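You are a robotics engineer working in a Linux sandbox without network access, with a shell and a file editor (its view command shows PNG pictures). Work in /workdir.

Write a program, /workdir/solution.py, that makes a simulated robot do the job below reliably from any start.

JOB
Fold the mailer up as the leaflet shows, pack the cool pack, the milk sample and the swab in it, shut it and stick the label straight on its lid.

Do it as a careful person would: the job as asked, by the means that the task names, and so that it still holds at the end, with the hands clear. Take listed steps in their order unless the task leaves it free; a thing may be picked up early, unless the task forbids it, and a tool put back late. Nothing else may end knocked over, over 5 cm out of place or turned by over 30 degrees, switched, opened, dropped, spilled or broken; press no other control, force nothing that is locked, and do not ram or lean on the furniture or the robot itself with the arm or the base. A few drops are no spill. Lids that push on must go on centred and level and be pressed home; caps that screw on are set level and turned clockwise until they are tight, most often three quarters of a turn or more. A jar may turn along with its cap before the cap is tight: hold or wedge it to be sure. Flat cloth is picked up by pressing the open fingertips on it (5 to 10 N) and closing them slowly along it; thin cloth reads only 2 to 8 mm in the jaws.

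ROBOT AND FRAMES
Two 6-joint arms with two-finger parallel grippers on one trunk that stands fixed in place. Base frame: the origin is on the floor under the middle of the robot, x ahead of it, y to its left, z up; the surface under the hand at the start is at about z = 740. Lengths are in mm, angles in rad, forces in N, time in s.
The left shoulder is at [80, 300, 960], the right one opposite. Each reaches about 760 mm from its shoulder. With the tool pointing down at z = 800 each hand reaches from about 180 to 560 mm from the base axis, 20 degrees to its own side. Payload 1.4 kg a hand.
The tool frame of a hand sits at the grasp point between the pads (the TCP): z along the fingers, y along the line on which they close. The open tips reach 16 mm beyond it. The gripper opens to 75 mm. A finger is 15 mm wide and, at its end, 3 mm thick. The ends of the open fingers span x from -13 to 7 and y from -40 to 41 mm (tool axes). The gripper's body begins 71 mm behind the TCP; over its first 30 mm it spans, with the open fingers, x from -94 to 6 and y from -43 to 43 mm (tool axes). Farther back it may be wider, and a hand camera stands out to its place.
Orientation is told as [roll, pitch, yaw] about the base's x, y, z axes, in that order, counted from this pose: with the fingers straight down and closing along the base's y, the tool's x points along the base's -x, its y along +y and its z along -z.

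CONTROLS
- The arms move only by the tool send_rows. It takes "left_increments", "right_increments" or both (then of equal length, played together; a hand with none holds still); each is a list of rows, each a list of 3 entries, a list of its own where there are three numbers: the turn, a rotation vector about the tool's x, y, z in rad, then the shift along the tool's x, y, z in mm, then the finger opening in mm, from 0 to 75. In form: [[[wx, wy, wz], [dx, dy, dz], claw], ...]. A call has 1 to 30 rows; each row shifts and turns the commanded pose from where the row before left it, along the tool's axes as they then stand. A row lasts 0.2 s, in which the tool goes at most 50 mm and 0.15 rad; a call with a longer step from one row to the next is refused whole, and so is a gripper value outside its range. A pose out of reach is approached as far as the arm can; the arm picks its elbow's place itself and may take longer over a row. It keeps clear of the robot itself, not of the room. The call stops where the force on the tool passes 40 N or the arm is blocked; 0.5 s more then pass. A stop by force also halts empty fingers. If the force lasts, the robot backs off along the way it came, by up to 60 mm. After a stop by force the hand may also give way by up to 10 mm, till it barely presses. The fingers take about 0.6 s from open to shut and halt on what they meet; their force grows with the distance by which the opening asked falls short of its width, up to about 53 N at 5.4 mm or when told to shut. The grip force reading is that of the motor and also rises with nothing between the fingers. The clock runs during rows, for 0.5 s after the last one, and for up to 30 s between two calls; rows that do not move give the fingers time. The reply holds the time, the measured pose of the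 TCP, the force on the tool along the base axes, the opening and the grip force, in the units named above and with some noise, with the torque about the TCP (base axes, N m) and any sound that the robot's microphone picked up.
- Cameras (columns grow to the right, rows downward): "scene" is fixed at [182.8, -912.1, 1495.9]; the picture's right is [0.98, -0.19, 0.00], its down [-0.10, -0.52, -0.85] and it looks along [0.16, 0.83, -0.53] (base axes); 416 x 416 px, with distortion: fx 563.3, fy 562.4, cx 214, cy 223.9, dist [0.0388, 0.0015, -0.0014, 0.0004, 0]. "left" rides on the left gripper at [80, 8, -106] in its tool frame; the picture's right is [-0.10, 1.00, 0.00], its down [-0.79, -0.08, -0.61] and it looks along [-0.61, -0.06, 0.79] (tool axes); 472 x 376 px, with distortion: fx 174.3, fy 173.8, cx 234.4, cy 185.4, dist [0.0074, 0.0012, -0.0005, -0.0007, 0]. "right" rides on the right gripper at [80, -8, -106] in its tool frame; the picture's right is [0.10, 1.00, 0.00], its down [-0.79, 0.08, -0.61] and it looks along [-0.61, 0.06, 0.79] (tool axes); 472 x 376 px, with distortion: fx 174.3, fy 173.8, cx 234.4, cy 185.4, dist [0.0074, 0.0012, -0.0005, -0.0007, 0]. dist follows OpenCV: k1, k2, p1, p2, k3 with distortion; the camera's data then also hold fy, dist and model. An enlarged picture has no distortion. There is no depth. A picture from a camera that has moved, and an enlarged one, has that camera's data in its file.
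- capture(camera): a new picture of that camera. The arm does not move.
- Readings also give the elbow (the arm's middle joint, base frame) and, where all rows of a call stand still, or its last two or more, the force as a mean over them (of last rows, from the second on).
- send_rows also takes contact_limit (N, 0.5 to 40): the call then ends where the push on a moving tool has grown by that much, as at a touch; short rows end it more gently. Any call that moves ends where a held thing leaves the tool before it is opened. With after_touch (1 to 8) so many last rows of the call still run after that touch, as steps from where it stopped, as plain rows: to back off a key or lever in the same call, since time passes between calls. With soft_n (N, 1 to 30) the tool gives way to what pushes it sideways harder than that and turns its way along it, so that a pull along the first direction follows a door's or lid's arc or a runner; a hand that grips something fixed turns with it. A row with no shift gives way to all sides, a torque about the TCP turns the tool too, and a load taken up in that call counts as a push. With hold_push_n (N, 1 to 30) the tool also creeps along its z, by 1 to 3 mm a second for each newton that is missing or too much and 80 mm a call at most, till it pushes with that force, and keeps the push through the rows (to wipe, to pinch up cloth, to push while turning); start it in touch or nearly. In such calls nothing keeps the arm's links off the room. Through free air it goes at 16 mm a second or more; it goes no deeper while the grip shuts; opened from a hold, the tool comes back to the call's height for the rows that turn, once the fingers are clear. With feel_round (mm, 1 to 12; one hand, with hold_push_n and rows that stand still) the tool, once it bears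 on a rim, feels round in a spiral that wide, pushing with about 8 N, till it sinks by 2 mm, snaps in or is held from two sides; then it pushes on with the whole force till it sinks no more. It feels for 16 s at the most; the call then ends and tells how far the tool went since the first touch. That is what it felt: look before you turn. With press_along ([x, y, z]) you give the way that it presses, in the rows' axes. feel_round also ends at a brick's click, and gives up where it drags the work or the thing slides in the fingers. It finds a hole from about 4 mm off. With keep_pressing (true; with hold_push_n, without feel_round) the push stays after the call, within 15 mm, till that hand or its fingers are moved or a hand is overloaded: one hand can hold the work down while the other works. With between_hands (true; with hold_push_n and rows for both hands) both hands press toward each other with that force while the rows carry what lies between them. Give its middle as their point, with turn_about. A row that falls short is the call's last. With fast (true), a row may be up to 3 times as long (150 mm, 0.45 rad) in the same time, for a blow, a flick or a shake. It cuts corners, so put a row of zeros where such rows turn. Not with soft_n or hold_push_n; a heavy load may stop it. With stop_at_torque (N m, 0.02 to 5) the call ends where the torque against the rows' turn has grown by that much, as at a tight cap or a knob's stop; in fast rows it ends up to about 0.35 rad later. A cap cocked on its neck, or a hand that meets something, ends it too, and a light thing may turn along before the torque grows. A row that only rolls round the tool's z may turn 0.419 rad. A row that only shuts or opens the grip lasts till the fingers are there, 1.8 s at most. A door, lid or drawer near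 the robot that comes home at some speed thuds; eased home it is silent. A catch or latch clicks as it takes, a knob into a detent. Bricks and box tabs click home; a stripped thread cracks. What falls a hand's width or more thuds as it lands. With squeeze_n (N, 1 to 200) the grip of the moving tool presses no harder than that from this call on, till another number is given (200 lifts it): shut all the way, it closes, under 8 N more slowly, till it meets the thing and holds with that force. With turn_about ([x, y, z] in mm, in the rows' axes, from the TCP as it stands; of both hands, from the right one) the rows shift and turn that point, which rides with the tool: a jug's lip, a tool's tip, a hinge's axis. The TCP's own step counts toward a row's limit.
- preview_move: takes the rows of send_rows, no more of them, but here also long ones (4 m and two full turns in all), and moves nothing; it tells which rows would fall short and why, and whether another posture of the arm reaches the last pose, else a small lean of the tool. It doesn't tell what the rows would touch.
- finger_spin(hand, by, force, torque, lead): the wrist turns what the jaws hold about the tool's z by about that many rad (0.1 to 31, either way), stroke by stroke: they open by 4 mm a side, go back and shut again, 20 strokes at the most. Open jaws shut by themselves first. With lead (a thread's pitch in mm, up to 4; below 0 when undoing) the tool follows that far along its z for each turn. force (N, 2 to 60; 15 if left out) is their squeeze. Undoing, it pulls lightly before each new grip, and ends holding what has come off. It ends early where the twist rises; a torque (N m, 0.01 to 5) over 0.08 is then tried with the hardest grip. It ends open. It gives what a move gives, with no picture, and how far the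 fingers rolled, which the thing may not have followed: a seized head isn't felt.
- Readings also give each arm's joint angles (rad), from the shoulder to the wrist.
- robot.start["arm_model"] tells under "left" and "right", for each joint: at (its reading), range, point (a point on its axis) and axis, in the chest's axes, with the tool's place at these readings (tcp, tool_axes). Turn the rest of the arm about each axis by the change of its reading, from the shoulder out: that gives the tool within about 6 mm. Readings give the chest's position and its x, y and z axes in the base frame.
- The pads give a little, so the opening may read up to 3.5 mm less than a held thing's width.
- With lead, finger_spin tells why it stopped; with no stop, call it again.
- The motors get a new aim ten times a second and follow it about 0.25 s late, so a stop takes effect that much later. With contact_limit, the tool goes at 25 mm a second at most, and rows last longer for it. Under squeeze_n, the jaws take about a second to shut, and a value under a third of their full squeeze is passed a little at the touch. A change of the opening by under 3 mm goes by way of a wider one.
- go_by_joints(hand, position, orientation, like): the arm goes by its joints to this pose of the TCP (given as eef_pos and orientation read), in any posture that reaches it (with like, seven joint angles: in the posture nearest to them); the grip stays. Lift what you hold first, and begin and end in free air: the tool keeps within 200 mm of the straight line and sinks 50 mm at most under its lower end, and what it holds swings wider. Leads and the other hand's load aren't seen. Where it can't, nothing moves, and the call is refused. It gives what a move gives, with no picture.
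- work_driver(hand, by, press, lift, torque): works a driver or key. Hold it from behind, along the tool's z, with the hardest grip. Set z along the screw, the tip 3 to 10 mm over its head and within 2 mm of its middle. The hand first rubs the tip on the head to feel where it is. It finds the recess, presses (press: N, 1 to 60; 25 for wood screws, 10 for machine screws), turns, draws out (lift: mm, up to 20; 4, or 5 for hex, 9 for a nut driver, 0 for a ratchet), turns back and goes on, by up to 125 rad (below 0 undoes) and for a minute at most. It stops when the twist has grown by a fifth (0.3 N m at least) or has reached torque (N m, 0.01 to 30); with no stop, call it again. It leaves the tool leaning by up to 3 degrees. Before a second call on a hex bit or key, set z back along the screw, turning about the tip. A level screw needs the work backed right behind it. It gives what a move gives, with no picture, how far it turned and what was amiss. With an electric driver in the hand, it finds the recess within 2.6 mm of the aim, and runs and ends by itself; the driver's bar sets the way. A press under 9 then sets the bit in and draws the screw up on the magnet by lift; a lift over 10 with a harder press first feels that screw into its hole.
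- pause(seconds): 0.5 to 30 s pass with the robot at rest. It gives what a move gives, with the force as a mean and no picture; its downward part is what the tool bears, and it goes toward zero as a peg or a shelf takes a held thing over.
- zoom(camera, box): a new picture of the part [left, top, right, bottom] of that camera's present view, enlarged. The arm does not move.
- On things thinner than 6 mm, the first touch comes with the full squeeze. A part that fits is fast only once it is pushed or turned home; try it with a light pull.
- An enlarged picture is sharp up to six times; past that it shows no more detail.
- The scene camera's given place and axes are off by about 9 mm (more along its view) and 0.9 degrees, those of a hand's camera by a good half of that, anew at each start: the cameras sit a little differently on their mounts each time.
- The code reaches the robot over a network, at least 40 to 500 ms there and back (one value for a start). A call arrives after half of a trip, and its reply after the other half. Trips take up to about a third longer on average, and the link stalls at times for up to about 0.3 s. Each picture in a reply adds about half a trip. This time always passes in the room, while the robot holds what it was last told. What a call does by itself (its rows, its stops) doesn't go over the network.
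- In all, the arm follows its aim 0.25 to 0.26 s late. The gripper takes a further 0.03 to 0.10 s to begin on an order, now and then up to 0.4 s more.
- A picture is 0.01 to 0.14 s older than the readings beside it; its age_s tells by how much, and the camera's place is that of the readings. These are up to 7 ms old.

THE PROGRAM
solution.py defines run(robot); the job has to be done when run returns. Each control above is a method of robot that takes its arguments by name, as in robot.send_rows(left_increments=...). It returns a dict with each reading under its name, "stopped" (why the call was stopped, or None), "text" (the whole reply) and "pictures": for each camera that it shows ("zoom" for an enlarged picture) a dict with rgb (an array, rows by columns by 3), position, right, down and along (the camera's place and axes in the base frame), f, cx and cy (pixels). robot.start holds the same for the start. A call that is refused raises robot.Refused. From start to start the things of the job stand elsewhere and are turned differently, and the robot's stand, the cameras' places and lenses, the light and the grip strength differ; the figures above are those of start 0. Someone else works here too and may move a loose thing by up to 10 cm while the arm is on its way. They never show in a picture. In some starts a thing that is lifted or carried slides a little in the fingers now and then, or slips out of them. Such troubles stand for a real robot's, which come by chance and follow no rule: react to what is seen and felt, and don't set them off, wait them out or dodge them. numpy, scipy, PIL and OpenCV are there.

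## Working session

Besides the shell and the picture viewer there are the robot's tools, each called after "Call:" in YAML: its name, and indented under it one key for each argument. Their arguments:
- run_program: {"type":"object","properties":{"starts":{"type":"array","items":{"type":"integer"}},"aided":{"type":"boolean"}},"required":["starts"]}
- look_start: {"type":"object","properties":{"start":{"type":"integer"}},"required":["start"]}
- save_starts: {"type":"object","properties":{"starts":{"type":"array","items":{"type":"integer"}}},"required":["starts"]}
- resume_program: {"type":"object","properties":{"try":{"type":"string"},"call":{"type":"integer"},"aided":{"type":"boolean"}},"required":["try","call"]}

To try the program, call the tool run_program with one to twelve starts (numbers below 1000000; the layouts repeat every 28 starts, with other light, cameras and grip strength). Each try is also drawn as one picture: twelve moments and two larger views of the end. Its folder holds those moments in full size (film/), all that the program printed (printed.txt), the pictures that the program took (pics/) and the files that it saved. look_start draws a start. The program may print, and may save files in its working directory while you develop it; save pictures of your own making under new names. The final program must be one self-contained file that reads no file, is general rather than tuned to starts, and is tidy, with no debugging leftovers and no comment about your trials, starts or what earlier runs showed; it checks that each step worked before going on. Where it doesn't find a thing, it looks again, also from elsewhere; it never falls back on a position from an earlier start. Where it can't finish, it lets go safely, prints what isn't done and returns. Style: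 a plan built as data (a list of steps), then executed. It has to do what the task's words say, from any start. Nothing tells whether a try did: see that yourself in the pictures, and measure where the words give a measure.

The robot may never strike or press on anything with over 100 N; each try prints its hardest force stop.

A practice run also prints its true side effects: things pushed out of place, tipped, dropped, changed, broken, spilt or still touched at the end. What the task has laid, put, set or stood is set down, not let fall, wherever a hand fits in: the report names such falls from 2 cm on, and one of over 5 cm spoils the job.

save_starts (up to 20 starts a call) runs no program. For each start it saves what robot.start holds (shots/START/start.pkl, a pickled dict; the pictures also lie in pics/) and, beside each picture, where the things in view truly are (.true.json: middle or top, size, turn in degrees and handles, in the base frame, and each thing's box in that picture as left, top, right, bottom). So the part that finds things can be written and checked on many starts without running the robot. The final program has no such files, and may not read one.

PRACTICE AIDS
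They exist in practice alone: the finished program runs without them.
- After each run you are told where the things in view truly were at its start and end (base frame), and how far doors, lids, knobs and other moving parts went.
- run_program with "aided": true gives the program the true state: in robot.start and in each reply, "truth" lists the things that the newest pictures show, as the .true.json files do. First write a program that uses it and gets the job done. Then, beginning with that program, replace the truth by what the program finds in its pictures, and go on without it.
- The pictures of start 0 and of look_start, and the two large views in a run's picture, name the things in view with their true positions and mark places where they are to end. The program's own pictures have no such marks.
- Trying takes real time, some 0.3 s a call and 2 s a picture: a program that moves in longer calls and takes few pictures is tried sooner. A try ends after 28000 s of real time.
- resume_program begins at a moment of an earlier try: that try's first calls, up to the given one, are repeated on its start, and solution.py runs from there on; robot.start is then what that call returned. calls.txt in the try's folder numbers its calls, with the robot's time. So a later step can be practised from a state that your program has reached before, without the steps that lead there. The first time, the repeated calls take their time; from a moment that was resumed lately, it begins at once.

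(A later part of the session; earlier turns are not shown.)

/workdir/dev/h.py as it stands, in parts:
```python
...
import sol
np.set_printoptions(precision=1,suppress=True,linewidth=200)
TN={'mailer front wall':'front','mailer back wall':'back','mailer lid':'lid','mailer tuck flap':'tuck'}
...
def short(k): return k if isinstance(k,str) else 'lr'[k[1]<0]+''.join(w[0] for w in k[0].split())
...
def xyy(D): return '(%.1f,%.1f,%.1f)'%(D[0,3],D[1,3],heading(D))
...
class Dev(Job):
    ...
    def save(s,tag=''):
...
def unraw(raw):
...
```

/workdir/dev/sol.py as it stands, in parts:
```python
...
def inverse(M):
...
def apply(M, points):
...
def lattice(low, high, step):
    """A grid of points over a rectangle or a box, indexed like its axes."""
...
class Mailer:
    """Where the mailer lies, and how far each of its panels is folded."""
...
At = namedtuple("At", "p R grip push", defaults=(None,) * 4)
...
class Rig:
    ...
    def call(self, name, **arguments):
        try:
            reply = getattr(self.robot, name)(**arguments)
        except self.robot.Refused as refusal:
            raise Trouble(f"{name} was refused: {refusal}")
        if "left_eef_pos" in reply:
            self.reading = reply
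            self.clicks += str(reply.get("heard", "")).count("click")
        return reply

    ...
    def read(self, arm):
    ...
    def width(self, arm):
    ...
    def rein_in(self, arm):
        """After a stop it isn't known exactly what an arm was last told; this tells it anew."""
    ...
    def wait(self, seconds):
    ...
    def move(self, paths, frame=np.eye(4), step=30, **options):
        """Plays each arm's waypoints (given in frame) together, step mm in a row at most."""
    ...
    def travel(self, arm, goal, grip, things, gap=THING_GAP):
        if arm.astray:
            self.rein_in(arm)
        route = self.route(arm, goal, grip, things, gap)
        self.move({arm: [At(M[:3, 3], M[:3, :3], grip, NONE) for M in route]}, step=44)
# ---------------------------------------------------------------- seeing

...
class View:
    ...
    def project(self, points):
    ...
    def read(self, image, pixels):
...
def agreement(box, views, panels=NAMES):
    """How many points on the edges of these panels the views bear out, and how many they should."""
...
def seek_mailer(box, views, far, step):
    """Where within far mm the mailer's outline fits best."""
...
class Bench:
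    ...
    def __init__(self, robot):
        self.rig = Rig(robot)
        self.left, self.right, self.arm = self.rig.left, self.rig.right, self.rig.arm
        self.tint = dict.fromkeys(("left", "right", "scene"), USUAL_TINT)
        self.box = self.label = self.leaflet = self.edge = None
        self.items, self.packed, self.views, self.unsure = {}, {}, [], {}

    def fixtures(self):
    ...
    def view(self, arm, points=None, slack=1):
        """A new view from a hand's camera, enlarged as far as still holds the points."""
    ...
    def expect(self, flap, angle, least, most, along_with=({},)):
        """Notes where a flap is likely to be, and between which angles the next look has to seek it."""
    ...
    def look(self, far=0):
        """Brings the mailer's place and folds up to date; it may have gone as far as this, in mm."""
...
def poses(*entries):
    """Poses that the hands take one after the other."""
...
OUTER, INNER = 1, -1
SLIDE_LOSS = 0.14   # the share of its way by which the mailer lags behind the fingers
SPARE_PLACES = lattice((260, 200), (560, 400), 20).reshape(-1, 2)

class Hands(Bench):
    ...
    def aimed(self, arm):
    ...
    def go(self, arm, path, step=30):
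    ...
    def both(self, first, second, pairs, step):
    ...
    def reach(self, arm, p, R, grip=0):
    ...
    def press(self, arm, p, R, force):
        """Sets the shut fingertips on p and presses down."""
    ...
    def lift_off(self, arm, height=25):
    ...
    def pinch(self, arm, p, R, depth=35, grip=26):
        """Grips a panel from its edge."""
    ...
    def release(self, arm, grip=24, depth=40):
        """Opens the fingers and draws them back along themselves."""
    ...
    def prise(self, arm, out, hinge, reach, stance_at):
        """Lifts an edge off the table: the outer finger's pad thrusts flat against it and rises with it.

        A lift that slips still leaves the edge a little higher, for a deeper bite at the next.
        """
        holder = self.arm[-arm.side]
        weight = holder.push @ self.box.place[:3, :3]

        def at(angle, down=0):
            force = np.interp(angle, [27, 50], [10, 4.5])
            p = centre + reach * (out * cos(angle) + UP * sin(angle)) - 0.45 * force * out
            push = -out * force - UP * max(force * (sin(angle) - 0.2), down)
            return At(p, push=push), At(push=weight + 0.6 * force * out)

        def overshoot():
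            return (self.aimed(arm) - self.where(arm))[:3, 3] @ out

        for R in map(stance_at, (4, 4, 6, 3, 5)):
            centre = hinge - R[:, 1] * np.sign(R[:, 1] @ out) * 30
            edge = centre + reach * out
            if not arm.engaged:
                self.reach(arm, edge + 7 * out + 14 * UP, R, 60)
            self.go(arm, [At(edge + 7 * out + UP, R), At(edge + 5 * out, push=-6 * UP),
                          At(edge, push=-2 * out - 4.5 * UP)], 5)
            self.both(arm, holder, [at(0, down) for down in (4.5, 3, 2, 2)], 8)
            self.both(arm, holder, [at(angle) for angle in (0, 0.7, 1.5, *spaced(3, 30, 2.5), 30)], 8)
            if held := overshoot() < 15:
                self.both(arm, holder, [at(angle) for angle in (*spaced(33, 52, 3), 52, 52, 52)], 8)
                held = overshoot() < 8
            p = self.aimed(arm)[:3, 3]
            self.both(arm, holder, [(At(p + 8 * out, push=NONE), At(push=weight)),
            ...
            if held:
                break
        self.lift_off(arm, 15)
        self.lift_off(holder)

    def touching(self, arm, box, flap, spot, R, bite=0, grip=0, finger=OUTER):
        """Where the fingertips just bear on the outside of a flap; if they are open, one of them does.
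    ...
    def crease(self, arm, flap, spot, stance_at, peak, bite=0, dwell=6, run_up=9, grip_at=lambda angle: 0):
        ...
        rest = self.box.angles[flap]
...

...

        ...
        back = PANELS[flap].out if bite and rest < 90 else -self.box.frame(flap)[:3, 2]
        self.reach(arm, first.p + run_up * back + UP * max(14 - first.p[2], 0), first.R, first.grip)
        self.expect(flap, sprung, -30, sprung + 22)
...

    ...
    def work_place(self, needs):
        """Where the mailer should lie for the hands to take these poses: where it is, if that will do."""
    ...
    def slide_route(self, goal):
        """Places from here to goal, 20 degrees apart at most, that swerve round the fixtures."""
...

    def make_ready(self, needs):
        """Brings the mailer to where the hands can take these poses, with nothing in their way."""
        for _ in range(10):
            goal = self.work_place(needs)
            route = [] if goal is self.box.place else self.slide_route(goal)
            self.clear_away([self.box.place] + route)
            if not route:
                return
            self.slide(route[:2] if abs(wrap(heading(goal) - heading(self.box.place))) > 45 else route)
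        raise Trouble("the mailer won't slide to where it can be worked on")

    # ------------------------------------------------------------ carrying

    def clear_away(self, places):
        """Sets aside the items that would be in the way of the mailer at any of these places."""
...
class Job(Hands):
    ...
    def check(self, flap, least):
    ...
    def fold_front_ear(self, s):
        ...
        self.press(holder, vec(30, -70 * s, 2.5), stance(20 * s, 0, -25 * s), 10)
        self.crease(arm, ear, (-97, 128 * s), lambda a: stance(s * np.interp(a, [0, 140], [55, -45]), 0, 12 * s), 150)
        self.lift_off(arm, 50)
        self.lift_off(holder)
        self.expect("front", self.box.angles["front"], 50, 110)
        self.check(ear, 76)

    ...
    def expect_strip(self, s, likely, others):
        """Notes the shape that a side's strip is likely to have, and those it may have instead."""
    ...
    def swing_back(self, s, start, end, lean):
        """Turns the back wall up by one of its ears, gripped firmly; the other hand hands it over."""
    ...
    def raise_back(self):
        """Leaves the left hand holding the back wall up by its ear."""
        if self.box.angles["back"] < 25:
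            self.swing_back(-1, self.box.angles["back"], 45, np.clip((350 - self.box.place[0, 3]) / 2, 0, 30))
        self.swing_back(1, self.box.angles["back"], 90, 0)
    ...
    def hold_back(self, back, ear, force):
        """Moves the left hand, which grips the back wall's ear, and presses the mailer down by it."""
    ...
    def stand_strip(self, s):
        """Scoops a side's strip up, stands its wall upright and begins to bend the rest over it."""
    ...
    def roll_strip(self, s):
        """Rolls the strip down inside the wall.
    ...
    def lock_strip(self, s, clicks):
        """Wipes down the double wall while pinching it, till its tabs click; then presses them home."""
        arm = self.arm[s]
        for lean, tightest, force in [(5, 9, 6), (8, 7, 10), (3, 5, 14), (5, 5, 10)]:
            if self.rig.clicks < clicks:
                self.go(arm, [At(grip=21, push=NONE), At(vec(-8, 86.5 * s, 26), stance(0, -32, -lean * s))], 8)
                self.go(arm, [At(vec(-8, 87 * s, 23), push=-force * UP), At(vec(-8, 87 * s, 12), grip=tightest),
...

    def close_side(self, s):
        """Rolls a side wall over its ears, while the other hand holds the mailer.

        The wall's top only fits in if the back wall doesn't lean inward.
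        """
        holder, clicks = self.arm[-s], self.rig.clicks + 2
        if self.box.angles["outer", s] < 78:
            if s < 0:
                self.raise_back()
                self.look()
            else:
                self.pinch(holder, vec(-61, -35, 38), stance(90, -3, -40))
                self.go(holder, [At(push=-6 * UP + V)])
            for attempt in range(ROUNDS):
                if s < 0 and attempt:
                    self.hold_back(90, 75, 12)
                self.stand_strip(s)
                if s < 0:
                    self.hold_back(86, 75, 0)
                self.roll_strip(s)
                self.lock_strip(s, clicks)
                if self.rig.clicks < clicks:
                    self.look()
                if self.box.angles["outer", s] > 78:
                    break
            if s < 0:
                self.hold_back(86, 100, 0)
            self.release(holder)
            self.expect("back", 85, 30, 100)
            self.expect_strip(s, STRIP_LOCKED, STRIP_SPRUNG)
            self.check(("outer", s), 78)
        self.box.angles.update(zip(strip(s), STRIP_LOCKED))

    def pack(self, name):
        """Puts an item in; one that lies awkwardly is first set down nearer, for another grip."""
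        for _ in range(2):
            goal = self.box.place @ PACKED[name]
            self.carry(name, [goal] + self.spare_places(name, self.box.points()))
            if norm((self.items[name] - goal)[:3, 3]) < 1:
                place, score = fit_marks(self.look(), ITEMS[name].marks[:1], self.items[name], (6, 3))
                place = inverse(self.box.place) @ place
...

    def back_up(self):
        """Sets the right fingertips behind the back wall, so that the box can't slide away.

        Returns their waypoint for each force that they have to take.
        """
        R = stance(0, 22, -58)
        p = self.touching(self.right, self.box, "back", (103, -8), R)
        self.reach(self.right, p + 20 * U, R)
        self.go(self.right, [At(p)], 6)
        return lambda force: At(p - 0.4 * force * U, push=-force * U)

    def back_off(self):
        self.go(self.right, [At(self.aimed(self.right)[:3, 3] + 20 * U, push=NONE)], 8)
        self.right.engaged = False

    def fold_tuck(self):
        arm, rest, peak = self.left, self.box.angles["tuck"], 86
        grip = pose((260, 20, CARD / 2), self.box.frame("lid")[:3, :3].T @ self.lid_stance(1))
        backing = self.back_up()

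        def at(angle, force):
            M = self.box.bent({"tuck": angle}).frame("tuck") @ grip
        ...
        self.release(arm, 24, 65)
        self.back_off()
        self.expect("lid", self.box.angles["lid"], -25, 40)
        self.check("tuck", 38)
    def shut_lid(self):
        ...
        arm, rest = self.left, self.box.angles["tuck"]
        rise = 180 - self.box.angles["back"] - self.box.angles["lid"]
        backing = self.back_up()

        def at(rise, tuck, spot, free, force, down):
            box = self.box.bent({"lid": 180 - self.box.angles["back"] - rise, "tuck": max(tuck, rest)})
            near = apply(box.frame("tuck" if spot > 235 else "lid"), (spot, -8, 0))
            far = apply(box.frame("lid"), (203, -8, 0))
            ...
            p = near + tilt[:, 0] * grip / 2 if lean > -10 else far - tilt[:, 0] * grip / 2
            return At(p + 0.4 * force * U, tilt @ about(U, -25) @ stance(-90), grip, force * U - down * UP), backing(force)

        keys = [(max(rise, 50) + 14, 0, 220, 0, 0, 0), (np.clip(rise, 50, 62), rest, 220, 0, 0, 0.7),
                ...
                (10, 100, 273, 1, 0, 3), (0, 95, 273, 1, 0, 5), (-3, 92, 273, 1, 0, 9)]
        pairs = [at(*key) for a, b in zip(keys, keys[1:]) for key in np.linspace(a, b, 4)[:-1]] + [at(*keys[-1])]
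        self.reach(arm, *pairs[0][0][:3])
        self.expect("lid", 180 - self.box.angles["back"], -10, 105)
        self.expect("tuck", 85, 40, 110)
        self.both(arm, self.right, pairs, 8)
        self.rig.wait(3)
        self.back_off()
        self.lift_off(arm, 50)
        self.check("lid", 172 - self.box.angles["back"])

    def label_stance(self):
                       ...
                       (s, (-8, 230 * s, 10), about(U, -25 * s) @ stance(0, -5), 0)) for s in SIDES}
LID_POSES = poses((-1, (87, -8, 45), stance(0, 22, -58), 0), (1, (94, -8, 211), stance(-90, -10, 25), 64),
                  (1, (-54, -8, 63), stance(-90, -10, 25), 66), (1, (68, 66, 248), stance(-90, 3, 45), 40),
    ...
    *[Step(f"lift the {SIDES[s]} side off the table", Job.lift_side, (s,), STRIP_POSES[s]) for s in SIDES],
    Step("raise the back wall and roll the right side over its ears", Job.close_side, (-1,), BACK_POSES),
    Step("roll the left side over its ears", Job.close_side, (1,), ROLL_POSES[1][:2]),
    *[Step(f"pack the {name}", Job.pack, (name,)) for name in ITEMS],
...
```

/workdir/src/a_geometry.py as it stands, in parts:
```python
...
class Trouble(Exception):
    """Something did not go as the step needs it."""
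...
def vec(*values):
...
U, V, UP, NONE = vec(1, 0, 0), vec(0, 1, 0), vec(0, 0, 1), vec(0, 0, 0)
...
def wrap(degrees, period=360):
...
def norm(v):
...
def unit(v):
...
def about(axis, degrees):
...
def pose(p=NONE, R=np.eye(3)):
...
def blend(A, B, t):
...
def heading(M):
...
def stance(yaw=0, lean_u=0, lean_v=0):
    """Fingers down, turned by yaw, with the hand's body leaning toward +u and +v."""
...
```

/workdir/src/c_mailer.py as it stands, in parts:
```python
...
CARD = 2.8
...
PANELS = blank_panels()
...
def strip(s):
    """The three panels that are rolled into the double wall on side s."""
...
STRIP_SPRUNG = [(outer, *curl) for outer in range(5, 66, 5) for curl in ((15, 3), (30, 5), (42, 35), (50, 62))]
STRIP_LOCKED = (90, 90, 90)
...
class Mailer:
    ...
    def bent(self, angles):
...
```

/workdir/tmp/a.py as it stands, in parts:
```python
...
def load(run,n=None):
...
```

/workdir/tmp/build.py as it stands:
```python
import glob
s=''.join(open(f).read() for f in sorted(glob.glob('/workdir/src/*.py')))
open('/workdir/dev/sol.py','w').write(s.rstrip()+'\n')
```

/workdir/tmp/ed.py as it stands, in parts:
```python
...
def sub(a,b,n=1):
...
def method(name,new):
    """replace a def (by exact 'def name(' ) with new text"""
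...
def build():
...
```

```bash
cd /workdir; grep -n "def seek_mailer" -A26 src/e_vision.py; grep -n "def agreement" -A16 src/e_vision.py; grep -n "STRIP_" src/c_mailer.py; cat src/c_things.py; grep -n "def fit_marks" -A28 src/e_vision.py; grep -n "LABEL_MARKS =" -B1 -A4 src/*.py
```

```text
250:def seek_mailer(box, views, far, step):
251-    """Where within far mm the mailer's outline fits best."""
252-    shifts = lattice((-far, -far, -far / 4), (far, far, far / 4), 1)[::step, ::step, ::step // 2].reshape(-1, 3)
253-    places = np.tile(box.place, (len(shifts), 1, 1))
254-    places[:, :2, 3] += shifts[:, :2]
255-    places[:, :3, :3] = Rotation.from_rotvec(shifts[:, 2:] * UP, degrees=True).as_matrix() @ box.place[:3, :3]
256-    scores = sum(outline_fit(view, box.edges(view.eye), places @ inverse(box.place), step) for view in views)
257-    return Mailer(places[scores.argmax()], box.angles)
258-
259-
260-def swivel_to_blank(view, box):
261-    """Turns a camera that may be off by some degrees till the blank's outline fits roughly."""
262-    turns = np.tile(np.eye(4), (1089, 1, 1))
263-    turns[:, :3, :3] = Rotation.from_rotvec(1.6 * lattice((-5, -5, -4), (5, 5, 4), 1).reshape(-1, 3), degrees=True).as_matrix()
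264-    scores = outline_fit(view, box.edges(view.eye), view.place @ turns @ inverse(view.place), 7)
265-    view.move_to(view.place @ inverse(turns[scores.argmax()]))
266-
267-
268-FINGERTIPS = np.array([(4.6, -39.75, 15.5), (4.6, 39.75, 15.5)])
269-
270-
271-def find_fingertips(view, mount):
272-    """The pixels of the two open fingertips, seen against card."""
273-    grey, tips = view.green, []
274-    for x, y in view.pixels(apply(inverse(mount), FINGERTIPS)).astype(int):
275-        left, top = max(x - 45, 0), max(y - 60, 0)
276-        patch = grey[top:y + 100, left:x + 45]
229:def agreement(box, views, panels=NAMES):
230-    """How many points on the edges of these panels the views bear out, and how many they should."""
231-    frames, found, expected = box.frames(), 0, 0
232-    for view in views:
233-        edges = box.edges(view.eye, frames, panels)
234-        offset, trust, _ = edge_offsets(view, edges, 5)
235-        found += trust @ np.exp(-(offset / 2.5) ** 2 / 2)
236-        expected += view.shows(view.project(edges.point)) @ np.where(edges.lone, 1, 0.15)
237-    return found, expected
238-
239-
240-def outline_fit(view, edges, motions, soft):
241-    """How well the mailer's outline fits a view after each of these motions of the mailer."""
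242-    card, score = gaussian_filter(view.colour("pale") - view.colour("wood"), 2), 0
243-    for side in (-1, 1):
244-        points = (edges.point + soft * side * edges.across)[edges.lone][::2]
245-        pixels = view.project(points @ motions[:, :3, :3].swapaxes(1, 2) + motions[:, None, :3, 3])
59:STRIP_LIFTED = [(0, top, inner) for top in range(0, 25, 4) for inner in (2, 12, 22) if top + inner < 36]
60:STRIP_SPRUNG = [(outer, *curl) for outer in range(5, 66, 5) for curl in ((15, 3), (30, 5), (42, 35), (50, 62))]
61:STRIP_LOCKED = (90, 90, 90)
# ---------------------------------------------------------------- the things to pack

class Mark(namedtuple("Mark", "colour height middle length width round outlined", defaults=[False, True])):
    """A coloured part of a thing, as seen from above; middle is along the thing's x."""

    def distance(self, points):
        """From the part's outline; below zero inside it."""
        corner = self.width / 2 if self.round else 2
        beyond = abs(points - (self.middle, 0)) - (self.length / 2, self.width / 2) + corner
        return np.linalg.norm(beyond.clip(0), axis=-1) + beyond.max(-1).clip(None, 0) - corner


class Item(namedtuple("Item", "length width height grip_height side_lean turns marks")):
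    """An item's frame is under its middle, with x along its length."""

    def points(self):
        points = block(self.length, self.width, self.height, 7)
        if self.length == self.width:
            points[:, :2] *= np.minimum(1, self.width / 2 / (np.hypot(*points[:, :2].T) + 1e-9))[:, None]
        return points

    def grasps(self):
        """Poses of the fingertips on the item, each with a cost, the most natural first."""
        grasps = []
        for yaw in self.turns:
            for back in range(-30, 41, 10):
                for side in np.arange(-self.side_lean, self.side_lean + 1, 8):
                    for along in (0, -10, 10) if self.length > self.width else (0,):
                        R = about(UP, yaw) @ stance(0, -back, side)
                        z = self.grip_height + self.width / 2 * abs(sin(side))
                        p = R[:, 2] * (z - self.height / 2) / R[2, 2] + about(UP, yaw) @ vec(along, 0, self.height / 2)
                        grasps.append((pose(p, R), abs(back) / 15 + abs(side) / 4 + abs(along) / 8))
        return sorted(grasps, key=lambda grasp: grasp[1])


ITEMS = {"cool pack": Item(96, 50, 20, 5, 8, (0, 180), [Mark("blue", 10, 0, 90, 53)]),
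         "milk sample": Item(46, 46, 34, 12, 0, range(0, 360, 30), [Mark("red", 28, 0, 48, 48, True)]),
         "swab": Item(113, 20, 17, 3, 24, (0, 180),
                      [Mark("green", 12, 44, 28, 20), Mark("pale", 11, -14, 88, 18)])}
PACKED = {"cool pack": pose((4, -27, CARD)),
          "milk sample": pose((2, 34, CARD)),
          "swab": pose((0, -17, CARD + 20), about(UP, -45))}

# The label's frame is in its middle, with x along it, away from the end that overhangs the feeder.
LABEL_MARKS = [Mark("pale", 0, 0, 90, 60), Mark("dark", 0, 74, 40, 100, outlined=False)]
LABEL_LEVEL = TABLE + 75
FEEDER = np.vstack([block(126, 120, 75) + (37, 0, -75), block(100, 70, 4)])

LEAFLET = lattice((0, -220, 0), (0, 220, 330), 14).reshape(-1, 3) @ about(V, 12).T
WALL = lattice((100, 0, TABLE), (760, 0, 1300), 20).reshape(-1, 3)
134:def fit_marks(views, marks, place, steps=(6, 4, 2, 1)):
135-    """Moves a thing's place, by ever smaller steps, till its marks fit best.  Also tells how well."""
136-    images = {(view, mark): view.colour(mark.colour) for view in views for mark in marks}
137-
138-    def scores(mark, places, step):
139-        points = lattice((-70, -70), (120, 70), max(step, 1.5)).reshape(-1, 2)
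140-        points = points[abs(mark.distance(points)) < 3 * step]
141-        weights = mark_template(mark, points, 1.2 * step)
142-        points = (np.c_[points, np.tile((mark.height, 1), (len(points), 1))] @ places.swapaxes(1, 2))[..., :3]
143-        kept = [weights * view.shows(view.project(points[len(points) // 2])) for view in views]
144-        fit = sum(view.read(images[view, mark], view.project(points)) @ own for view, own in zip(views, kept))
145-        return fit / max(np.clip(kept, 0, None).sum(), weights.clip(0).sum() / 2)
146-
147-    for step in steps:
148-        turns = 0 if marks[0].round else 2
149-        shifts = step * lattice((-2, -2, -turns), (2, 2, turns), 1).reshape(-1, 3)
150-        places = np.array([place @ pose((x, y, 0), about(UP, yaw)) for x, y, yaw in shifts])
151-        place = places[sum(scores(mark, places, step) for mark in marks if mark.outlined).argmax()]
152-    return place, min(scores(mark, place[None], 4)[0] for mark in marks)
153-
154-
155-def find_leaflet(views):
156-    """The middle of the leaflet's foot."""
157-    def template(points):
158-        ahead, aside = np.moveaxis(points, -1, 0)
159-        return [((abs(aside) < 215) & (0 < ahead) & (ahead < 40)) * 2.0 - ((abs(aside) < 250) & (abs(ahead) < 40))]
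160-
161-    pale = overhead(views, lambda view: 0.5 - view.colour("wood"), TABLE_GRID, TABLE)
162-    return best_match(TABLE_GRID, [pale * (TABLE_GRID[..., 0] > 530)], template, 260, range(-6, 7, 2))[0]
src/c_things.py-44-# The label's frame is in its middle, with x along it, away from the end that overhangs the feeder.
src/c_things.py:45:LABEL_MARKS = [Mark("pale", 0, 0, 90, 60), Mark("dark", 0, 74, 40, 100, outlined=False)]
src/c_things.py-46-LABEL_LEVEL = TABLE + 75
src/c_things.py-47-FEEDER = np.vstack([block(126, 120, 75) + (37, 0, -75), block(100, 70, 4)])
src/c_things.py-48-
src/c_things.py-49-LEAFLET = lattice((0, -220, 0), (0, 220, 330), 14).reshape(-1, 3) @ about(V, 12).T
```

```bash
cd /workdir; cat tmp/ready.py; sed -n 1,200p runs/079_start4/brief.txt | head -40 | cut -c1-170
```

```text
import sys; sys.path.insert(0,'/workdir/dev')
from dry import *
L=pickle.load(open('/workdir/tmp/layouts.pkl','rb'))
EDGE={k:e for e,ks in {100:[2],150:[1,4,5,13,24,26,27],200:[0,7,10,11,12,17,18,19,20,21],250:[3,6,8,14,15,22,23,25],300:[9,16]}.items() for k in ks}
LY={18:15,2:-164,20:-171,22:-50,25:-9,9:-65}
def layout(s):
    j=make('055_start22'); r=j.rig; r.gauge=np.eye(4); r.things={}; r.absorb({'truth':list(L[s].values())}); j.box=Mailer(r.P)
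    for a in j.arm.values(): a.faults=FAULTS_USUAL.copy(); a.aim=pose((330,300*a.side,950),stance())
    r.reading=r.robot.rd()
    for a in j.arm.values(): r.take_stock(a)
    j.items={n:r.true_thing(n) for n in ITEMS}; j.label=r.true_thing('label'); j.edge=EDGE[s]; j.leaflet=on_table(j.edge+485,LY.get(s,-80),0); return j
if __name__=='__main__':
  for s in map(int,sys.argv[1:]):
    try: j=layout(s)
    except KeyError as e: print('==',s,'missing',e); continue
    s0=Job.slide; c0=Job.carry; cur=[0]
    def slide(j,route): s0(j,route); print(f' #{cur[0]}S'+re.sub(r'\.\d','',xyy(route[-1])),end='')
    def carry(j,n,g):
        c0(j,n,g)
        if j.items[n][2,3]<741: print(f' #{cur[0]}C',n[:4],end='')
    Dry.slide=slide; Dry.carry=carry; t=time.process_time(); print('==',s,'e',j.edge,re.sub(r'\.\d','',xyy(j.box.place)),end='')
    for cur[0],st in list(enumerate(PLAN))[2:int(os.environ.get('N',99))]:
        try:
            if st.needs: j.make_ready(st.needs)
            P=j.box.place; st.action(j,*st.arguments)
            if P is not j.box.place: print(f' #{cur[0]}M'+re.sub(r'\.\d','',xyy(j.box.place)),end='')
        except Trouble: print(f'\n    FAIL #{cur[0]}',re.sub(r':\d+','',blame())[4:150],end=''); break
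    print(' cpu',round(time.process_time()-t),flush=True)
0 measure the arms against the blank @ 0
gauge (-11.2,3.6,-0.1)
1 find the things on the table @ 163
  186 inspect label (5.3,0.0,0.1) moved 4
edge 145.0 leaflet (620.0,50.0,0.0) cool(-3.8,-1.9,-1.9) milk(-0.6,3.8,135.1) swab(4.3,-3.9,5.1)
2 lift the front wall off the table @ 186
  189 inspect cool pack (-2.8,-2.0,0.1) moved 1
  200 carried cool pack (300.0,340.0,180.0) err (1.8,2.3,-0.1) tilt 0
  203 inspect milk sample (-1.3,0.3,135.1) moved 4
  214 carried milk sample (560.0,320.0,90.0) err (-2.9,1.9,-135.1) tilt 0
  214 slide to (330.0,15.0,35.0)
  TROUBLE 221 sol.Trouble: a move ended early (stopped in row 21 (right hand): the force on the tool passed its limit at 40 N (the readings are from after the stop); the 
  231 look UNSURE (-53.6,32.0,-18.9) drift62  | err  FIX
  231 slide to (330.0,15.0,35.0)
  246 look  (-0.1,-0.8,0.1) drift11  | err  
  246 slide to (330.0,15.0,35.0)
  261 look  (0.2,-0.7,0.0) drift9  | err  
  261 slide to (330.0,15.0,35.0)
  276 look  (-0.3,-0.5,-0.2) drift7  | err  
  276 slide to (330.0,15.0,35.0)
  291 look  (0.0,-1.2,0.1) drift6  | err  
  291 slide to (330.0,15.0,35.0)
  306 look  (0.1,-1.1,0.1) drift6  | err  
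  306 slide to (330.0,15.0,35.0)
  321 look  (-0.2,-0.8,-0.2) drift6  | err  
  321 slide to (330.0,15.0,35.0)
  336 look  (0.3,-0.8,-0.1) drift6  | err  
  369 look  (0.4,-0.8,0.0) drift2 front=0 | err  
  TROUBLE 369 sol.Trouble: the front still lies on the table @ check_raised:1676 < lift_front:1683 < perform:2004
  375 look  (-0.1,-1.2,-0.1) drift1  | err  
  375 slide to (330.0,15.0,35.0)
  390 look  (0.3,-0.8,0.1) drift7  | err  
  423 look  (-0.3,-1.5,0.1) drift1 front=0 | err  
  TROUBLE 423 sol.Trouble: the front still lies on the table @ check_raised:1676 < lift_front:1683 < perform:2004
  429 look  (-0.5,-1.6,0.1) drift2  | err  
  429 slide to (330.0,15.0,35.0)
  444 look  (-0.3,-0.9,0.0) drift6  | err  
  477 look  (-0.1,-1.3,-0.1) drift3 front=0 | err  
  TROUBLE 477 sol.Trouble: the front still lies on the table @ check_raised:1676 < lift_front:1683 < perform:2004
GAVE UP
```

```bash
cd /workdir; cat > tmp/e.py <<'E'
from ed import *
sub('''        if "left_eef_pos" in reply:
            self.reading = reply
            self.clicks += str(reply.get("heard", "")).count("click")
''','''        if "left_eef_pos" in reply:
            self.reading = reply
        self.clicks += str(reply.get("heard", "")).count("click")
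''')
sub('''        if arm.astray:
            self.rein_in(arm)
        route = self.route(arm, goal, grip, things, gap)
        self.move({arm: [At(M[:3, 3], M[:3, :3], grip, NONE) for M in route]}, step=44)
''','''        """The joints' friction may end a fast move as a push would; the rest is then taken slowly."""
        for step in (44, 16):
            if arm.astray:
                self.rein_in(arm)
            route = self.route(arm, goal, grip, things, gap)
            try:
                return self.move({arm: [At(M[:3, 3], M[:3, :3], grip, NONE) for M in route]}, step=step)
            except Trouble:
                if step < 44:
                    raise
''')
sub('''        """Lifts an edge off the table: the outer finger's pad thrusts flat against it and rises with it.
''','''        """Lifts an edge off the table: a finger thrusts flat against it and rises with it.
''')
sub('''        for R in map(stance_at, (4, 4, 6, 3, 5)):
            centre = hinge - R[:, 1] * np.sign(R[:, 1] @ out) * 30
            edge = centre + reach * out
            if not arm.engaged:
                self.reach(arm, edge + 7 * out + 14 * UP, R, 60)
            self.go(arm, [At(edge + 7 * out + UP, R), At(edge + 5 * out, push=-6 * UP),
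                          At(edge, push=-2 * out - 4.5 * UP)], 5)
''','''        for grip, lean in ((0, 0), (60, 4), (0, -2), (60, 6), (0, 1)):
            R = stance_at(lean)
            centre = hinge - R[:, 1] * np.sign(R[:, 1] @ out) * (grip / 2 or -1)
            edge = centre + reach * out
            if not arm.engaged:
                self.reach(arm, edge + 7 * out + 20 * UP, R, grip)
            self.go(arm, [At(edge + 7 * out + 20 * UP, R, grip), At(), At(edge + 7 * out + UP),
                          At(edge + 5 * out, push=-6 * UP), At(edge, push=-2 * out - 4.5 * UP)], 5)
''')
sub('''        self.lift_off(arm, 15)
        self.lift_off(holder)
''','''        self.lift_off(holder)
        self.lift_off(arm, 15)
''')
method('slide','''
    def slide_spot(self, s):
        """Where a hand presses on the mailer to slide it."""
        outer, lid = self.box.angles["outer", s], self.box.angles["lid"]
        if outer < 78:
            return vec(0, 106 * s if outer < 30 else 0, CARD)
        return vec(0, 86 * s, 63) if lid < 60 else vec(0, 66 * s, 64)

    def slide(self, route):
        """Slides the mailer through these places under two fingertips."""
        angles, yaw = self.box.angles, wrap(heading(blend(self.box.place, route[-1], 0.5)))
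        turn, outward = about(UP, -yaw * (abs(yaw) > 35)), 32 if angles["wing", 1] > 20 and angles["lid"] < 60 else 14
        lean = np.interp(self.box.place[0, 3], [240, 320, 400, 540], [20, 0, 0, -20])
        grips = {arm: pose(turn @ self.slide_spot(s), turn @ stance(0, lean, outward * s)) for s, arm in self.arm.items()}
        for arm, grip in grips.items():
            self.press(arm, grip[:3, 3] + UP, grip[:3, :3], 5)
        paths, places = {arm: [] for arm in grips}, [self.box.place] + route
        way = max(norm((places[-1] - places[-2]) @ grip[:, 3]) for grip in grips.values())
        places[-1] = blend(places[-2], places[-1], 1 + SLIDE_LOSS + SLIDE_PLAY / way)
        for here, there in zip(places, places[1:]):
            for arm, grip in grips.items():
                A, B = (here @ grip)[:3], (there @ grip)[:3]
                paths[arm] += [At(A[:, 3] - UP, push=3 * unit(B[:, 3] - A[:, 3]) - 5 * UP), At(B[:, 3] - UP, B[:, :3])]
        self.rig.move({arm: path + [At(push=-4 * UP)] for arm, path in paths.items()}, step=8)
        self.box.place = route[-1]
        for arm in grips:
            self.lift_off(arm)
        self.look(far=32)
''')
sub('''SLIDE_LOSS = 0.14   # the share of its way by which the mailer lags behind the fingers
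''','''SLIDE_LOSS, SLIDE_PLAY = 0.11, 3   # the mailer lags behind the fingers by this share of its way and these mm
''')
method('make_ready','''
    def make_ready(self, needs):
        """Brings the mailer to where the hands can take these poses, with nothing in their way."""
        for slides in range(10):
            goal = self.work_place(needs)
            way, turn = norm((goal - self.box.place)[:3, 3]), abs(wrap(heading(goal) - heading(self.box.place)))
            route = self.slide_route(goal) if way + 2 * turn > 2 + 3 * slides else []
            self.clear_away([self.box.place] + route)
            if not route:
                return
            self.slide(route[:2] if turn > 45 else route)
        raise Trouble("the mailer won't slide to where it can be worked on")
''')
sub("0, 12 * s), 150)","0, 12 * s), 154)")
sub('''        self.expect("front", self.box.angles["front"], 50, 110)
        self.check(ear, 76)''','''        self.expect("front", self.box.angles["front"], 50, 110)
        self.check(ear, 79)''')
sub('''        if self.box.angles["back"] < 25:
            self.swing_back(-1,''','''        lying = self.box.angles["back"] < 25
        self.make_ready(BACK_POSES if lying else BACK_POSES[-1:] + ROLL_POSES[-1])
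        if lying:
            self.swing_back(-1,''')
sub("Job.close_side, (-1,), BACK_POSES)","Job.close_side, (-1,))")
sub("Job.close_side, (1,), ROLL_POSES[1][:2])","Job.close_side, (1,))")
sub('''            if self.rig.clicks < clicks:
                self.go(arm, [At(grip=21''','''            if astride and self.rig.clicks < clicks:
                self.go(arm, [At(grip=21''')
sub('''        arm = self.arm[s]
        for lean, tightest''','''        arm = self.arm[s]
        astride = self.rig.width(arm) > 9.5
        for lean, tightest''')
method('close_side','''
    def close_side(self, s):
        """Rolls a side wall over its ears, while the other hand holds the mailer.

        The wall's top only fits in if the back wall doesn't lean inward.
        """
        holder, clicks = self.arm[-s], self.clicks_due.setdefault(s, self.rig.clicks + 2)

        def locked():
            return self.rig.clicks >= clicks and self.box.angles["outer", s] > 78

        if not locked():
            if s < 0:
                self.raise_back()
                self.look()
            else:
                self.make_ready(ROLL_POSES[1][:2])
                self.pinch(holder, vec(-61, -35, 38), stance(90, -6, -40))
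                self.go(holder, [At(push=-6 * UP + V - U)])
            for attempt in range(ROUNDS):
                if s < 0 and attempt:
                    self.hold_back(90, 75, 12)
                self.stand_strip(s)
                if s < 0:
                    self.hold_back(86, 75, 0)
                self.roll_strip(s)
                self.lock_strip(s, clicks)
                self.expect_strip(s, STRIP_LOCKED if self.rig.clicks > clicks - 2 else STRIP_SPRUNG[-1], STRIP_SPRUNG)
                self.look()
                if locked():
                    break
            if s < 0:
                self.hold_back(86, 100, 0)
            self.release(holder)
            self.expect("back", 85, 30, 100)
            self.check(("outer", s), 78)
        if self.rig.clicks < clicks - 1:
            raise Trouble("its tabs haven't clicked")
        self.box.angles.update(zip(strip(s), STRIP_LOCKED))
''')
sub('''        self.items, self.packed, self.views, self.unsure = {}, {}, [], {}
''','''        self.items, self.packed, self.views, self.unsure, self.clicks_due = {}, {}, [], {}, {}
''')
method('back_up','''
    def back_up(self, wall):
        """Sets the right fingertips against the outside of a wall, so that the box can't slide that way.

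        Returns their waypoint for each force that they have to take.
        """
        out, R = PANELS[wall].out, BACKING[wall]
        p = self.touching(self.right, self.box, wall, (103, -8) if wall == "back" else (-90, -20), R)
        self.reach(self.right, p + 20 * out, R)
        self.go(self.right, [At(p)], 6)
        return lambda force: At(p - 0.4 * force * out, push=-force * out)
''')
method('back_off','''
    def back_off(self, wall):
        self.go(self.right, [At(self.aimed(self.right)[:3, 3] + 20 * PANELS[wall].out, push=NONE)], 8)
        self.right.engaged = False
''')
sub('''        backing = self.back_up()

        def at(angle, force):''','''        backing = self.back_up("back")

        def at(angle, force):''')
sub('''        self.back_off()
        self.expect("lid", self.box''','''        self.back_off("back")
        self.expect("lid", self.box''')
sub('''        rise = 180 - self.box.angles["back"] - self.box.angles["lid"]
        backing = self.back_up()

        def at(rise, tuck, spot, free, force, down):
            box = self.box.bent({"lid": 180 - self.box.angles["back"] - rise, "tuck": max(tuck, rest)})
''','''        shut = 180 - self.box.angles["back"]
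        rise = shut - self.box.angles["lid"]

        def at(rise, tuck, spot, free, force, down):
            box = self.box.bent({"lid": shut - rise, "tuck": max(tuck, rest)})
''')
sub(''', grip, force * U - down * UP), backing(force)
''',''', grip, force * U - down * UP)
''')
sub('''        pairs = [at(*key) for a, b in zip(keys, keys[1:]) for key in np.linspace(a, b, 4)[:-1]] + [at(*keys[-1])]
        self.reach(arm, *pairs[0][0][:3])
        self.expect("lid", 180 - self.box.angles["back"], -10, 105)
        self.expect("tuck", 85, 40, 110)
        self.both(arm, self.right, pairs, 8)
        self.rig.wait(3)
        self.back_off()
        self.lift_off(arm, 50)
        self.check("lid", 172 - self.box.angles["back"])
''','''        keys = [key for a, b in zip(keys, keys[1:]) for key in np.linspace(a, b, 4)[:-1]] + keys[-1:]
        self.back_up("front")
        self.reach(arm, *at(*keys[0])[:3])
        self.expect("lid", shut - keys[9][0], -10, 105)
        self.expect("tuck", keys[9][1], 40, 110)
        self.go(arm, [at(*key) for key in keys[:10]], 8)
        self.back_off("front")
        backing = self.back_up("back")
        self.box.angles.update(lid=shut, tuck=85)
        self.both(arm, self.right, [(at(*key), backing(key[4])) for key in keys[10:]], 8)
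        self.rig.wait(3)
        self.back_off("back")
        self.lift_off(arm, 50)
        self.check("lid", shut - 8)
''')
sub('''LID_POSES = poses((-1, (87, -8, 45), stance(0, 22, -58), 0), (1, (94''','''BACKING = {"back": stance(0, 22, -58), "front": stance(90, 5, -58)}
LID_POSES = poses((-1, (87, -8, 45), BACKING["back"], 0), (-1, (-86, -20, 31), BACKING["front"], 0),
                  (1, (94''')
sub('''        self.reach(arm, first.p + run_up''','''        self.reach(arm, first.p + run_up''')
build()
E
cd tmp; python e.py; cd ..; grep -n "def stance" -A8 src/a_geometry.py; grep -n "def within" -A8 src/*.py | head -12; sed -n 1,58p src/c_mailer.py; grep -n "def blend" -A6 src/a_geometry.py
```

```text
109:def stance(yaw=0, lean_u=0, lean_v=0):
110-    """Fingers down, turned by yaw, with the hand's body leaning toward +u and +v."""
111-    up = unit(vec(np.tan(np.radians(lean_u)), np.tan(np.radians(lean_v)), 1))
112-    lean = rot(unit(cross(UP, up)) * np.arccos(up[2]))
113-    return lean @ about(UP, yaw) @ FINGERS_DOWN
114-
115-
116-def spaced(a, b, step):
117-    """Points from a to b, both included, at most step apart."""
src/a_geometry.py:127:def within(polygon, points):
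src/a_geometry.py-128-    """Which of the points lie in the polygon."""
src/a_geometry.py-129-    a, b = polygon, np.roll(polygon, -1, 0)
src/a_geometry.py-130-    x, y = points[:, :1], points[:, 1:2]
src/a_geometry.py-131-    slope = (b[:, 0] - a[:, 0]) / (b[:, 1] - a[:, 1] + 1e-9)
src/a_geometry.py-132-    crossed = ((a[:, 1] > y) != (b[:, 1] > y)) & (x < a[:, 0] + (y - a[:, 1]) * slope)
src/a_geometry.py-133-    return crossed.sum(1) % 2 == 1
src/a_geometry.py-134-
src/a_geometry.py-135-
# ---------------------------------------------------------------- the mailer

CARD = 2.8
CREASE_STIFFNESS = 0.026   # N mm for each mm of crease and each degree from its rest

Panel = namedtuple("Panel", "parent hinge out crease outline")


def mirrored(half):
    return half + [(u, -v) for u, v in reversed(half) if v]


def blank_panels():
    """Each panel as it lies in the flat blank; it folds up about hinge, across out."""
    notch = [(-109, 0), (-110.5, 5.5), (-114.5, 9.5), (-120, 11)]
    tuck_corner = [(273, 76), (281, 74.5), (288, 70), (292.5, 63), (294, 55)]
    panels = {
        "floor": (None, NONE, U, 0, mirrored([(-59, 90.6), (59, 90.6)])),
        "front": ("floor", -59 * U, -U, 177, mirrored(notch + [(-120, 88.5), (-59, 88.5)])),
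        "back": ("floor", 59 * U, U, 177, mirrored([(59, 88.5), (120, 88.5)])),
        "lid": ("back", 120 * U, U, 162, mirrored([(120, 81), (235, 81)])),
        "tuck": ("lid", 235 * U, U, 152, mirrored([(235, 76)] + tuck_corner))}
    ear = [(62, 87.6), (118, 87.6), (116, 119), (101.5, 143.5), (66, 143.5), (62, 139.5)]
    wing = [(124.5, 79.5), (126.5, 90), (131, 99), (141, 110), (156, 122), (175, 132.5),
            (213.5, 132.5), (231, 79.5)]
    for s in (1, -1):
        for name, parent, u, v, crease, outline in [
                ("front ear", "front", -90, 87.6, 56, [(-u, v) for u, v in ear]),
                ("back ear", "back", 90, 87.6, 56, ear),
                ("wing", "lid", 185, 79.5, 106, wing),
                ("outer", "floor", 0, 90.6, 122, [(-61, 90.6), (61, 90.6), (61, 151.3), (-61, 151.3)]),
                ("top", ("outer", s), 0, 151.3, 122, [(-59, 151.3), (59, 151.3), (57, 158.8), (-57, 158.8)]),
                ("inner", ("top", s), 0, 158.8, 114, [(-57, 158.8), (57, 158.8), (54, 219.5), (-54, 219.5)])]:
            panels[name, s] = (parent, vec(u, v * s, 0), V * s, crease, [(u, v * s) for u, v in outline])
    return {name: Panel(parent, hinge + UP * CARD / 2, out, crease, np.array(outline, float))
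            for name, (parent, hinge, out, crease, outline) in panels.items()}


PANELS = blank_panels()
NAMES = list(PANELS)


def lineage(name):
    """A panel and those whose folding moves it."""
    return [name] + lineage(PANELS[name].parent) if name else []


def offspring(name):
    """A panel and those that its folding moves."""
    return [other for other in NAMES if name in lineage(other)]


def strip(s):
    """The three panels that are rolled into the double wall on side s."""
    return [("outer", s), ("top", s), ("inner", s)]


# The folds in which a strip's three panels stay by themselves.
93:def blend(A, B, t):
94-    turn = rotvec_of(A[:3, :3].T @ B[:3, :3])
95-    return pose(A[:3, 3] * (1 - t) + B[:3, 3] * t, A[:3, :3] @ rot(turn * t))
96-
97-
98-def on_table(x, y, yaw):
99-    return pose((x, y, TABLE), about(UP, yaw))
```

```bash
cd /workdir; cat > tmp/e.py <<'E'
from ed import *
method('back_up','''
    def back_up(self):
        """Sets the right fingertips behind the back wall, so that the box can't slide away.

        Returns their waypoint for each force that they have to take.
        """
        R = stance(0, 22, -58)
        p = self.touching(self.right, self.box, "back", (103, -8), R)
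        self.reach(self.right, p + 20 * U, R)
        self.go(self.right, [At(p)], 6)
        return lambda force: At(p - 0.4 * force * U, push=-force * U)
''')
method('back_off','''
    def back_off(self):
        self.go(self.right, [At(self.aimed(self.right)[:3, 3] + 20 * U, push=NONE)], 8)
        self.right.engaged = False
''')
sub('self.back_up("back")','self.back_up()',None)
sub('self.back_off("back")','self.back_off()',None)
sub('        self.back_up("front")\n','        self.press(self.right, vec(-42, -84, 63), stance(0, 0, -50), 9)\n')
sub('        self.back_off("front")\n','''        self.go(self.right, [At(vec(-42, -84, 66), push=NONE), At(vec(-42, -125, 85))], 8)
''')
sub('''BACKING = {"back": stance(0, 22, -58), "front": stance(90, 5, -58)}
LID_POSES = poses((-1, (87, -8, 45), BACKING["back"], 0), (-1, (-86, -20, 31), BACKING["front"], 0),
''','''LID_POSES = poses((-1, (87, -8, 45), stance(0, 22, -58), 0), (-1, (-42, -84, 77), stance(0, 0, -50), 0),
''')
build()
E
cd tmp; python e.py; cat > /workdir/tmp/lk.py <<'E'
import sys; sys.path.insert(0,'/workdir/dev')
from h import *
d=pickle.load(open(sys.argv[1],'rb')); views=[unraw(r) for r in d['views']]; T=Mailer(d['gauge']@d['P'],d['ang']); p=d['prior']
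print(len(views),d['far'],'truth vs prior',xyy(inverse(p.place)@T.place),'agree true',agreement(T,views), {short(k):v for k,v in d['ang'].items() if abs(v)>3})
for far in (32,120):
    b=seek_mailer(p,views,far,max(int(far/14),4)); print(far,xyy(inverse(T.place)@b.place))
from PIL import Image
Image.fromarray(np.hstack([v.rgb for v in views])).save('/workdir/tmp/lk.png')
E
python lk.py ../runs/079_start4/look0231.pkl; grep -n "^2[12][0-9] \|^231" ../runs/079_start4/log.txt | cut -c1-200 | head -20; (python ready.py 0 1 9 19 > r1.txt 2>&1 &)
```

```text
2 32 truth vs prior (61.0,-12.8,18.9) agree true (np.float64(231.51280211730813), np.float64(302.8)) {}
32 (-34.4,-0.5,-10.9)
120 (-0.4,-4.6,-0.9)
67:211 carry l[357 259 21]e[-2 0 1]g44.5 | 
68:212 carry l[358 260 14]e[-3 2 2]g44.5 | 
69:213 carry l[359 259 12]e[-1 1 0]g53.3 | 
70:214 carry l[360 258 85]e[-1 0 -0]g53.3 | 
73:217 press l[0 106 3]e[0 -0 1] | 
74:220 press r[1 -106 4]e[1 0 2] | 
76:221 slide l[29 88 6]e[0 0 0] r[138 -96 13]e[0 0 0] | M(61,-13,19) 
78:222 release l[41 104 60]e[1 -1 -2] | M(61,-13,19) 
79:223 release r[154 -105 65]e[-2 -4 -4] | M(61,-13,19) 
```

```bash
cd /workdir; cat > tmp/fv.py <<'E'
import sys; sys.path.insert(0,'/workdir/dev')
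from h import *
from PIL import Image
f=glob.glob('/workdir/runs/072_start19/final*.pkl')[0]; d=pickle.load(open(f,'rb')); views=[unraw(r) for r in d['views']]
Image.fromarray(np.hstack([v.rgb for v in views])).save('/workdir/tmp/lk.png'); print([v.rgb.shape for v in views])
E
python tmp/fv.py; sed -n 1,75p src/e_vision.py; ls runs/072_start19/film | head -20
```

```text
[(376, 472, 3), (376, 472, 3)]
# ---------------------------------------------------------------- seeing

USUAL_TINT = vec(0.02, 0, -0.08)
TABLE_GRID = lattice((60, -640), (900, 640), 5)
MID_TABLE = lattice((250, -440, TABLE), (600, 440, TABLE), 10).reshape(-1, 3)


def ramp(values, low, high):
    return ((values - low) / (high - low)).clip(0, 1)


class View:
    """A picture, the place of its camera, and the parts of it that the robot hides.

    Colours are logarithms, counted from the tint that this camera gives the card, and
    from the brightness that this picture gives the table.
    """

    def __init__(self, picture, place, tint=USUAL_TINT, slack=1.0):
        self.place, self.eye, self.tint, self.slack = place, place[:3, 3], tint, slack
        self.focal = vec(picture["f"], picture.get("fy", picture["f"]))
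        self.centre = vec(picture["cx"], picture["cy"])
        self.distortion = picture.get("dist", np.zeros(5))
        logs = cv2.GaussianBlur(np.log(picture["rgb"].astype(np.float32) + 8), (0, 0), 0.6) - np.float32(tint)
        self.warmth = cv2.GaussianBlur(logs[..., 0] - logs[..., 2], (0, 0), 0.8)
        self.hidden = np.zeros(self.warmth.shape, np.uint8)
        wood = self.overhead(self.warmth, MID_TABLE)[0] > 0.25
        table = self.read(logs[..., 1], self.project(MID_TABLE[wood])) if wood.sum() > 9 else logs[..., 1] - 0.3
        self.red, self.green, self.blue = cv2.split(logs - np.median(table))

    def move_to(self, place):
        self.place, self.eye = place, place[:3, 3]

    def local(self, points):
        return (points - self.eye) @ self.place[:3, :3]

    def pixels(self, local):
        k1, k2, p1, p2, k3 = self.distortion
        x, y = np.moveaxis(local[..., :2] / local[..., 2:].clip(1), -1, 0)
        r = (x * x + y * y).clip(None, 4)
        radial = 1 + r * (k1 + r * (k2 + r * k3))
        bent = np.stack([x * radial + 2 * p1 * x * y + p2 * (r + 2 * x * x),
                         y * radial + 2 * p2 * x * y + p1 * (r + 2 * y * y)], -1)
        return bent * self.focal + self.centre

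    def project(self, points):
        return self.pixels(self.local(points))

    def read(self, image, pixels):
        return map_coordinates(image, np.moveaxis(pixels[..., ::-1], -1, 0), order=1, mode="nearest")

    def shows(self, pixels):
        inside = ((pixels > 2) & (pixels < np.subtract(self.hidden.shape[::-1], 3))).all(-1)
        column, row = np.moveaxis(np.where(inside[..., None], pixels, 0).astype(int), -1, 0)
        return inside & (self.hidden[row, column] == 0)

    def hide(self, points, radius):
        local = self.local(points)
        local = local[local[:, 2] > 25 + 2 * radius]
        for (x, y), far in zip(self.pixels(local).clip(-5000, 5000), local):
            size = radius * self.focal[0] * norm(far) / far[2] ** 2
            cv2.circle(self.hidden, (int(x), int(y)), int(min(size, 300)) + 1, 1, -1)

    def colour(self, name):
        """How much each pixel is of this colour, from 0 to 1."""
        if name == "red":
            return ramp(self.red - self.green, 0.3, 0.6)
        if name == "green":
            return ramp(self.green - self.red, 0.1, 0.4) * ramp(self.green - self.blue, 0.03, 0.13)
        if name == "blue":
            return ramp(-self.warmth, 0.25, 0.6)
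        if name == "wood":
            return ramp(self.warmth, 0.12, 0.32) * (1 - self.colour("red"))
        grey = (1 - ramp(abs(self.warmth), 0.15, 0.32)) * (1 - self.colour("green"))
        return grey * (ramp(self.green, -0.15, 0.1) if name == "pale" else ramp(-self.green, -0.1, 0.15))
00_0s.png
01_34s.png
02_88s.png
03_128s.png
04_192s.png
05_302s.png
06_427s.png
07_653s.png
08_767s.png
09_908s.png
10_1130s.png
11_1263s.png
```

View /workdir/tmp/lk.png

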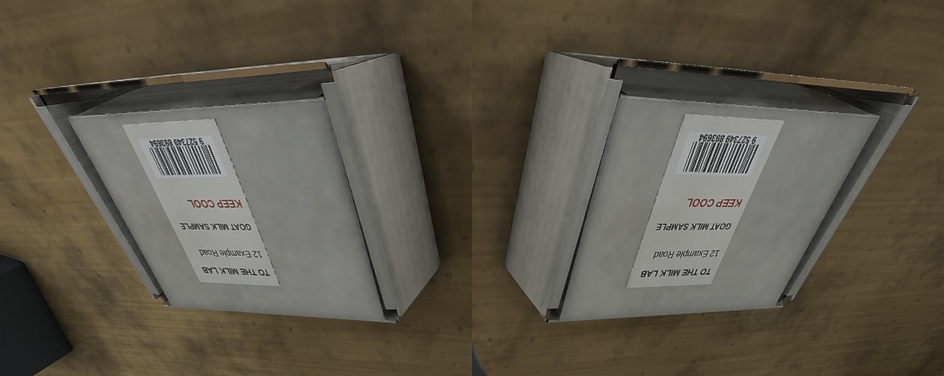

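```bash
cd /workdir; cat > tmp/e.py <<'E'
from ed import *
sub('''def find_leaflet(views):''','''def find_print(view, place):
    """The share of a label's place that shows print, and by how many degrees its lines are askew."""
    grey = view.read(view.green, view.project(apply(place, lattice((-48, -36, 0), (48, 36, 0), 0.5)[:, :, 0])))
    slope = np.dot(np.moveaxis(np.gradient(gaussian_filter(grey, 1)), 0, -1), (1, 1j))
    lines = (slope ** 4 / (abs(slope) ** 2 + 1e-9)).sum()
    return (grey < np.median(grey) - 0.25).mean(), np.angle(lines, deg=True) / 4


def find_leaflet(views):''')
build()
E
cd tmp; python e.py; cat >> fv.py <<'E'
B=d['box'].place
for v in views:
    for P in (pose((0,-13,63)),pose((0,-13,63),about(UP,7)),pose((0,62,63))): print(np.round(find_print(v,B@P),3))
E
sed -i 's/precision=1/precision=1/' fv.py; python - <<'E'
exec(open('/workdir/tmp/fv.py').read().replace('np.round(find_print(v,B@P),3)','"%.3f %.1f"%find_print(v,B@P)'))
E
cat r1.txt
```

```text
[(376, 472, 3), (376, 472, 3)]
0.119 -0.2
0.118 -7.8
0.052 -0.2
0.127 2.0
0.127 -5.7
0.186 2.5
== 0 e 200 (293,23,-7) #2S(370,15,0) #9C cool #9S(370,75,0) #12S(330,15,0)Traceback (most recent call last):
  File "/workdir/tmp/ready.py", line 25, in <module>
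    P=j.box.place; st.action(j,*st.arguments)
                   ~~~~~~~~~^^^^^^^^^^^^^^^^^
  File "/workdir/dev/sol.py", line 1857, in close_side
    holder, clicks = self.arm[-s], self.clicks_due.setdefault(s, self.rig.clicks + 2)
                                   ^^^^^^^^^^^^^^^
AttributeError: 'Dry' object has no attribute 'clicks_due'
```

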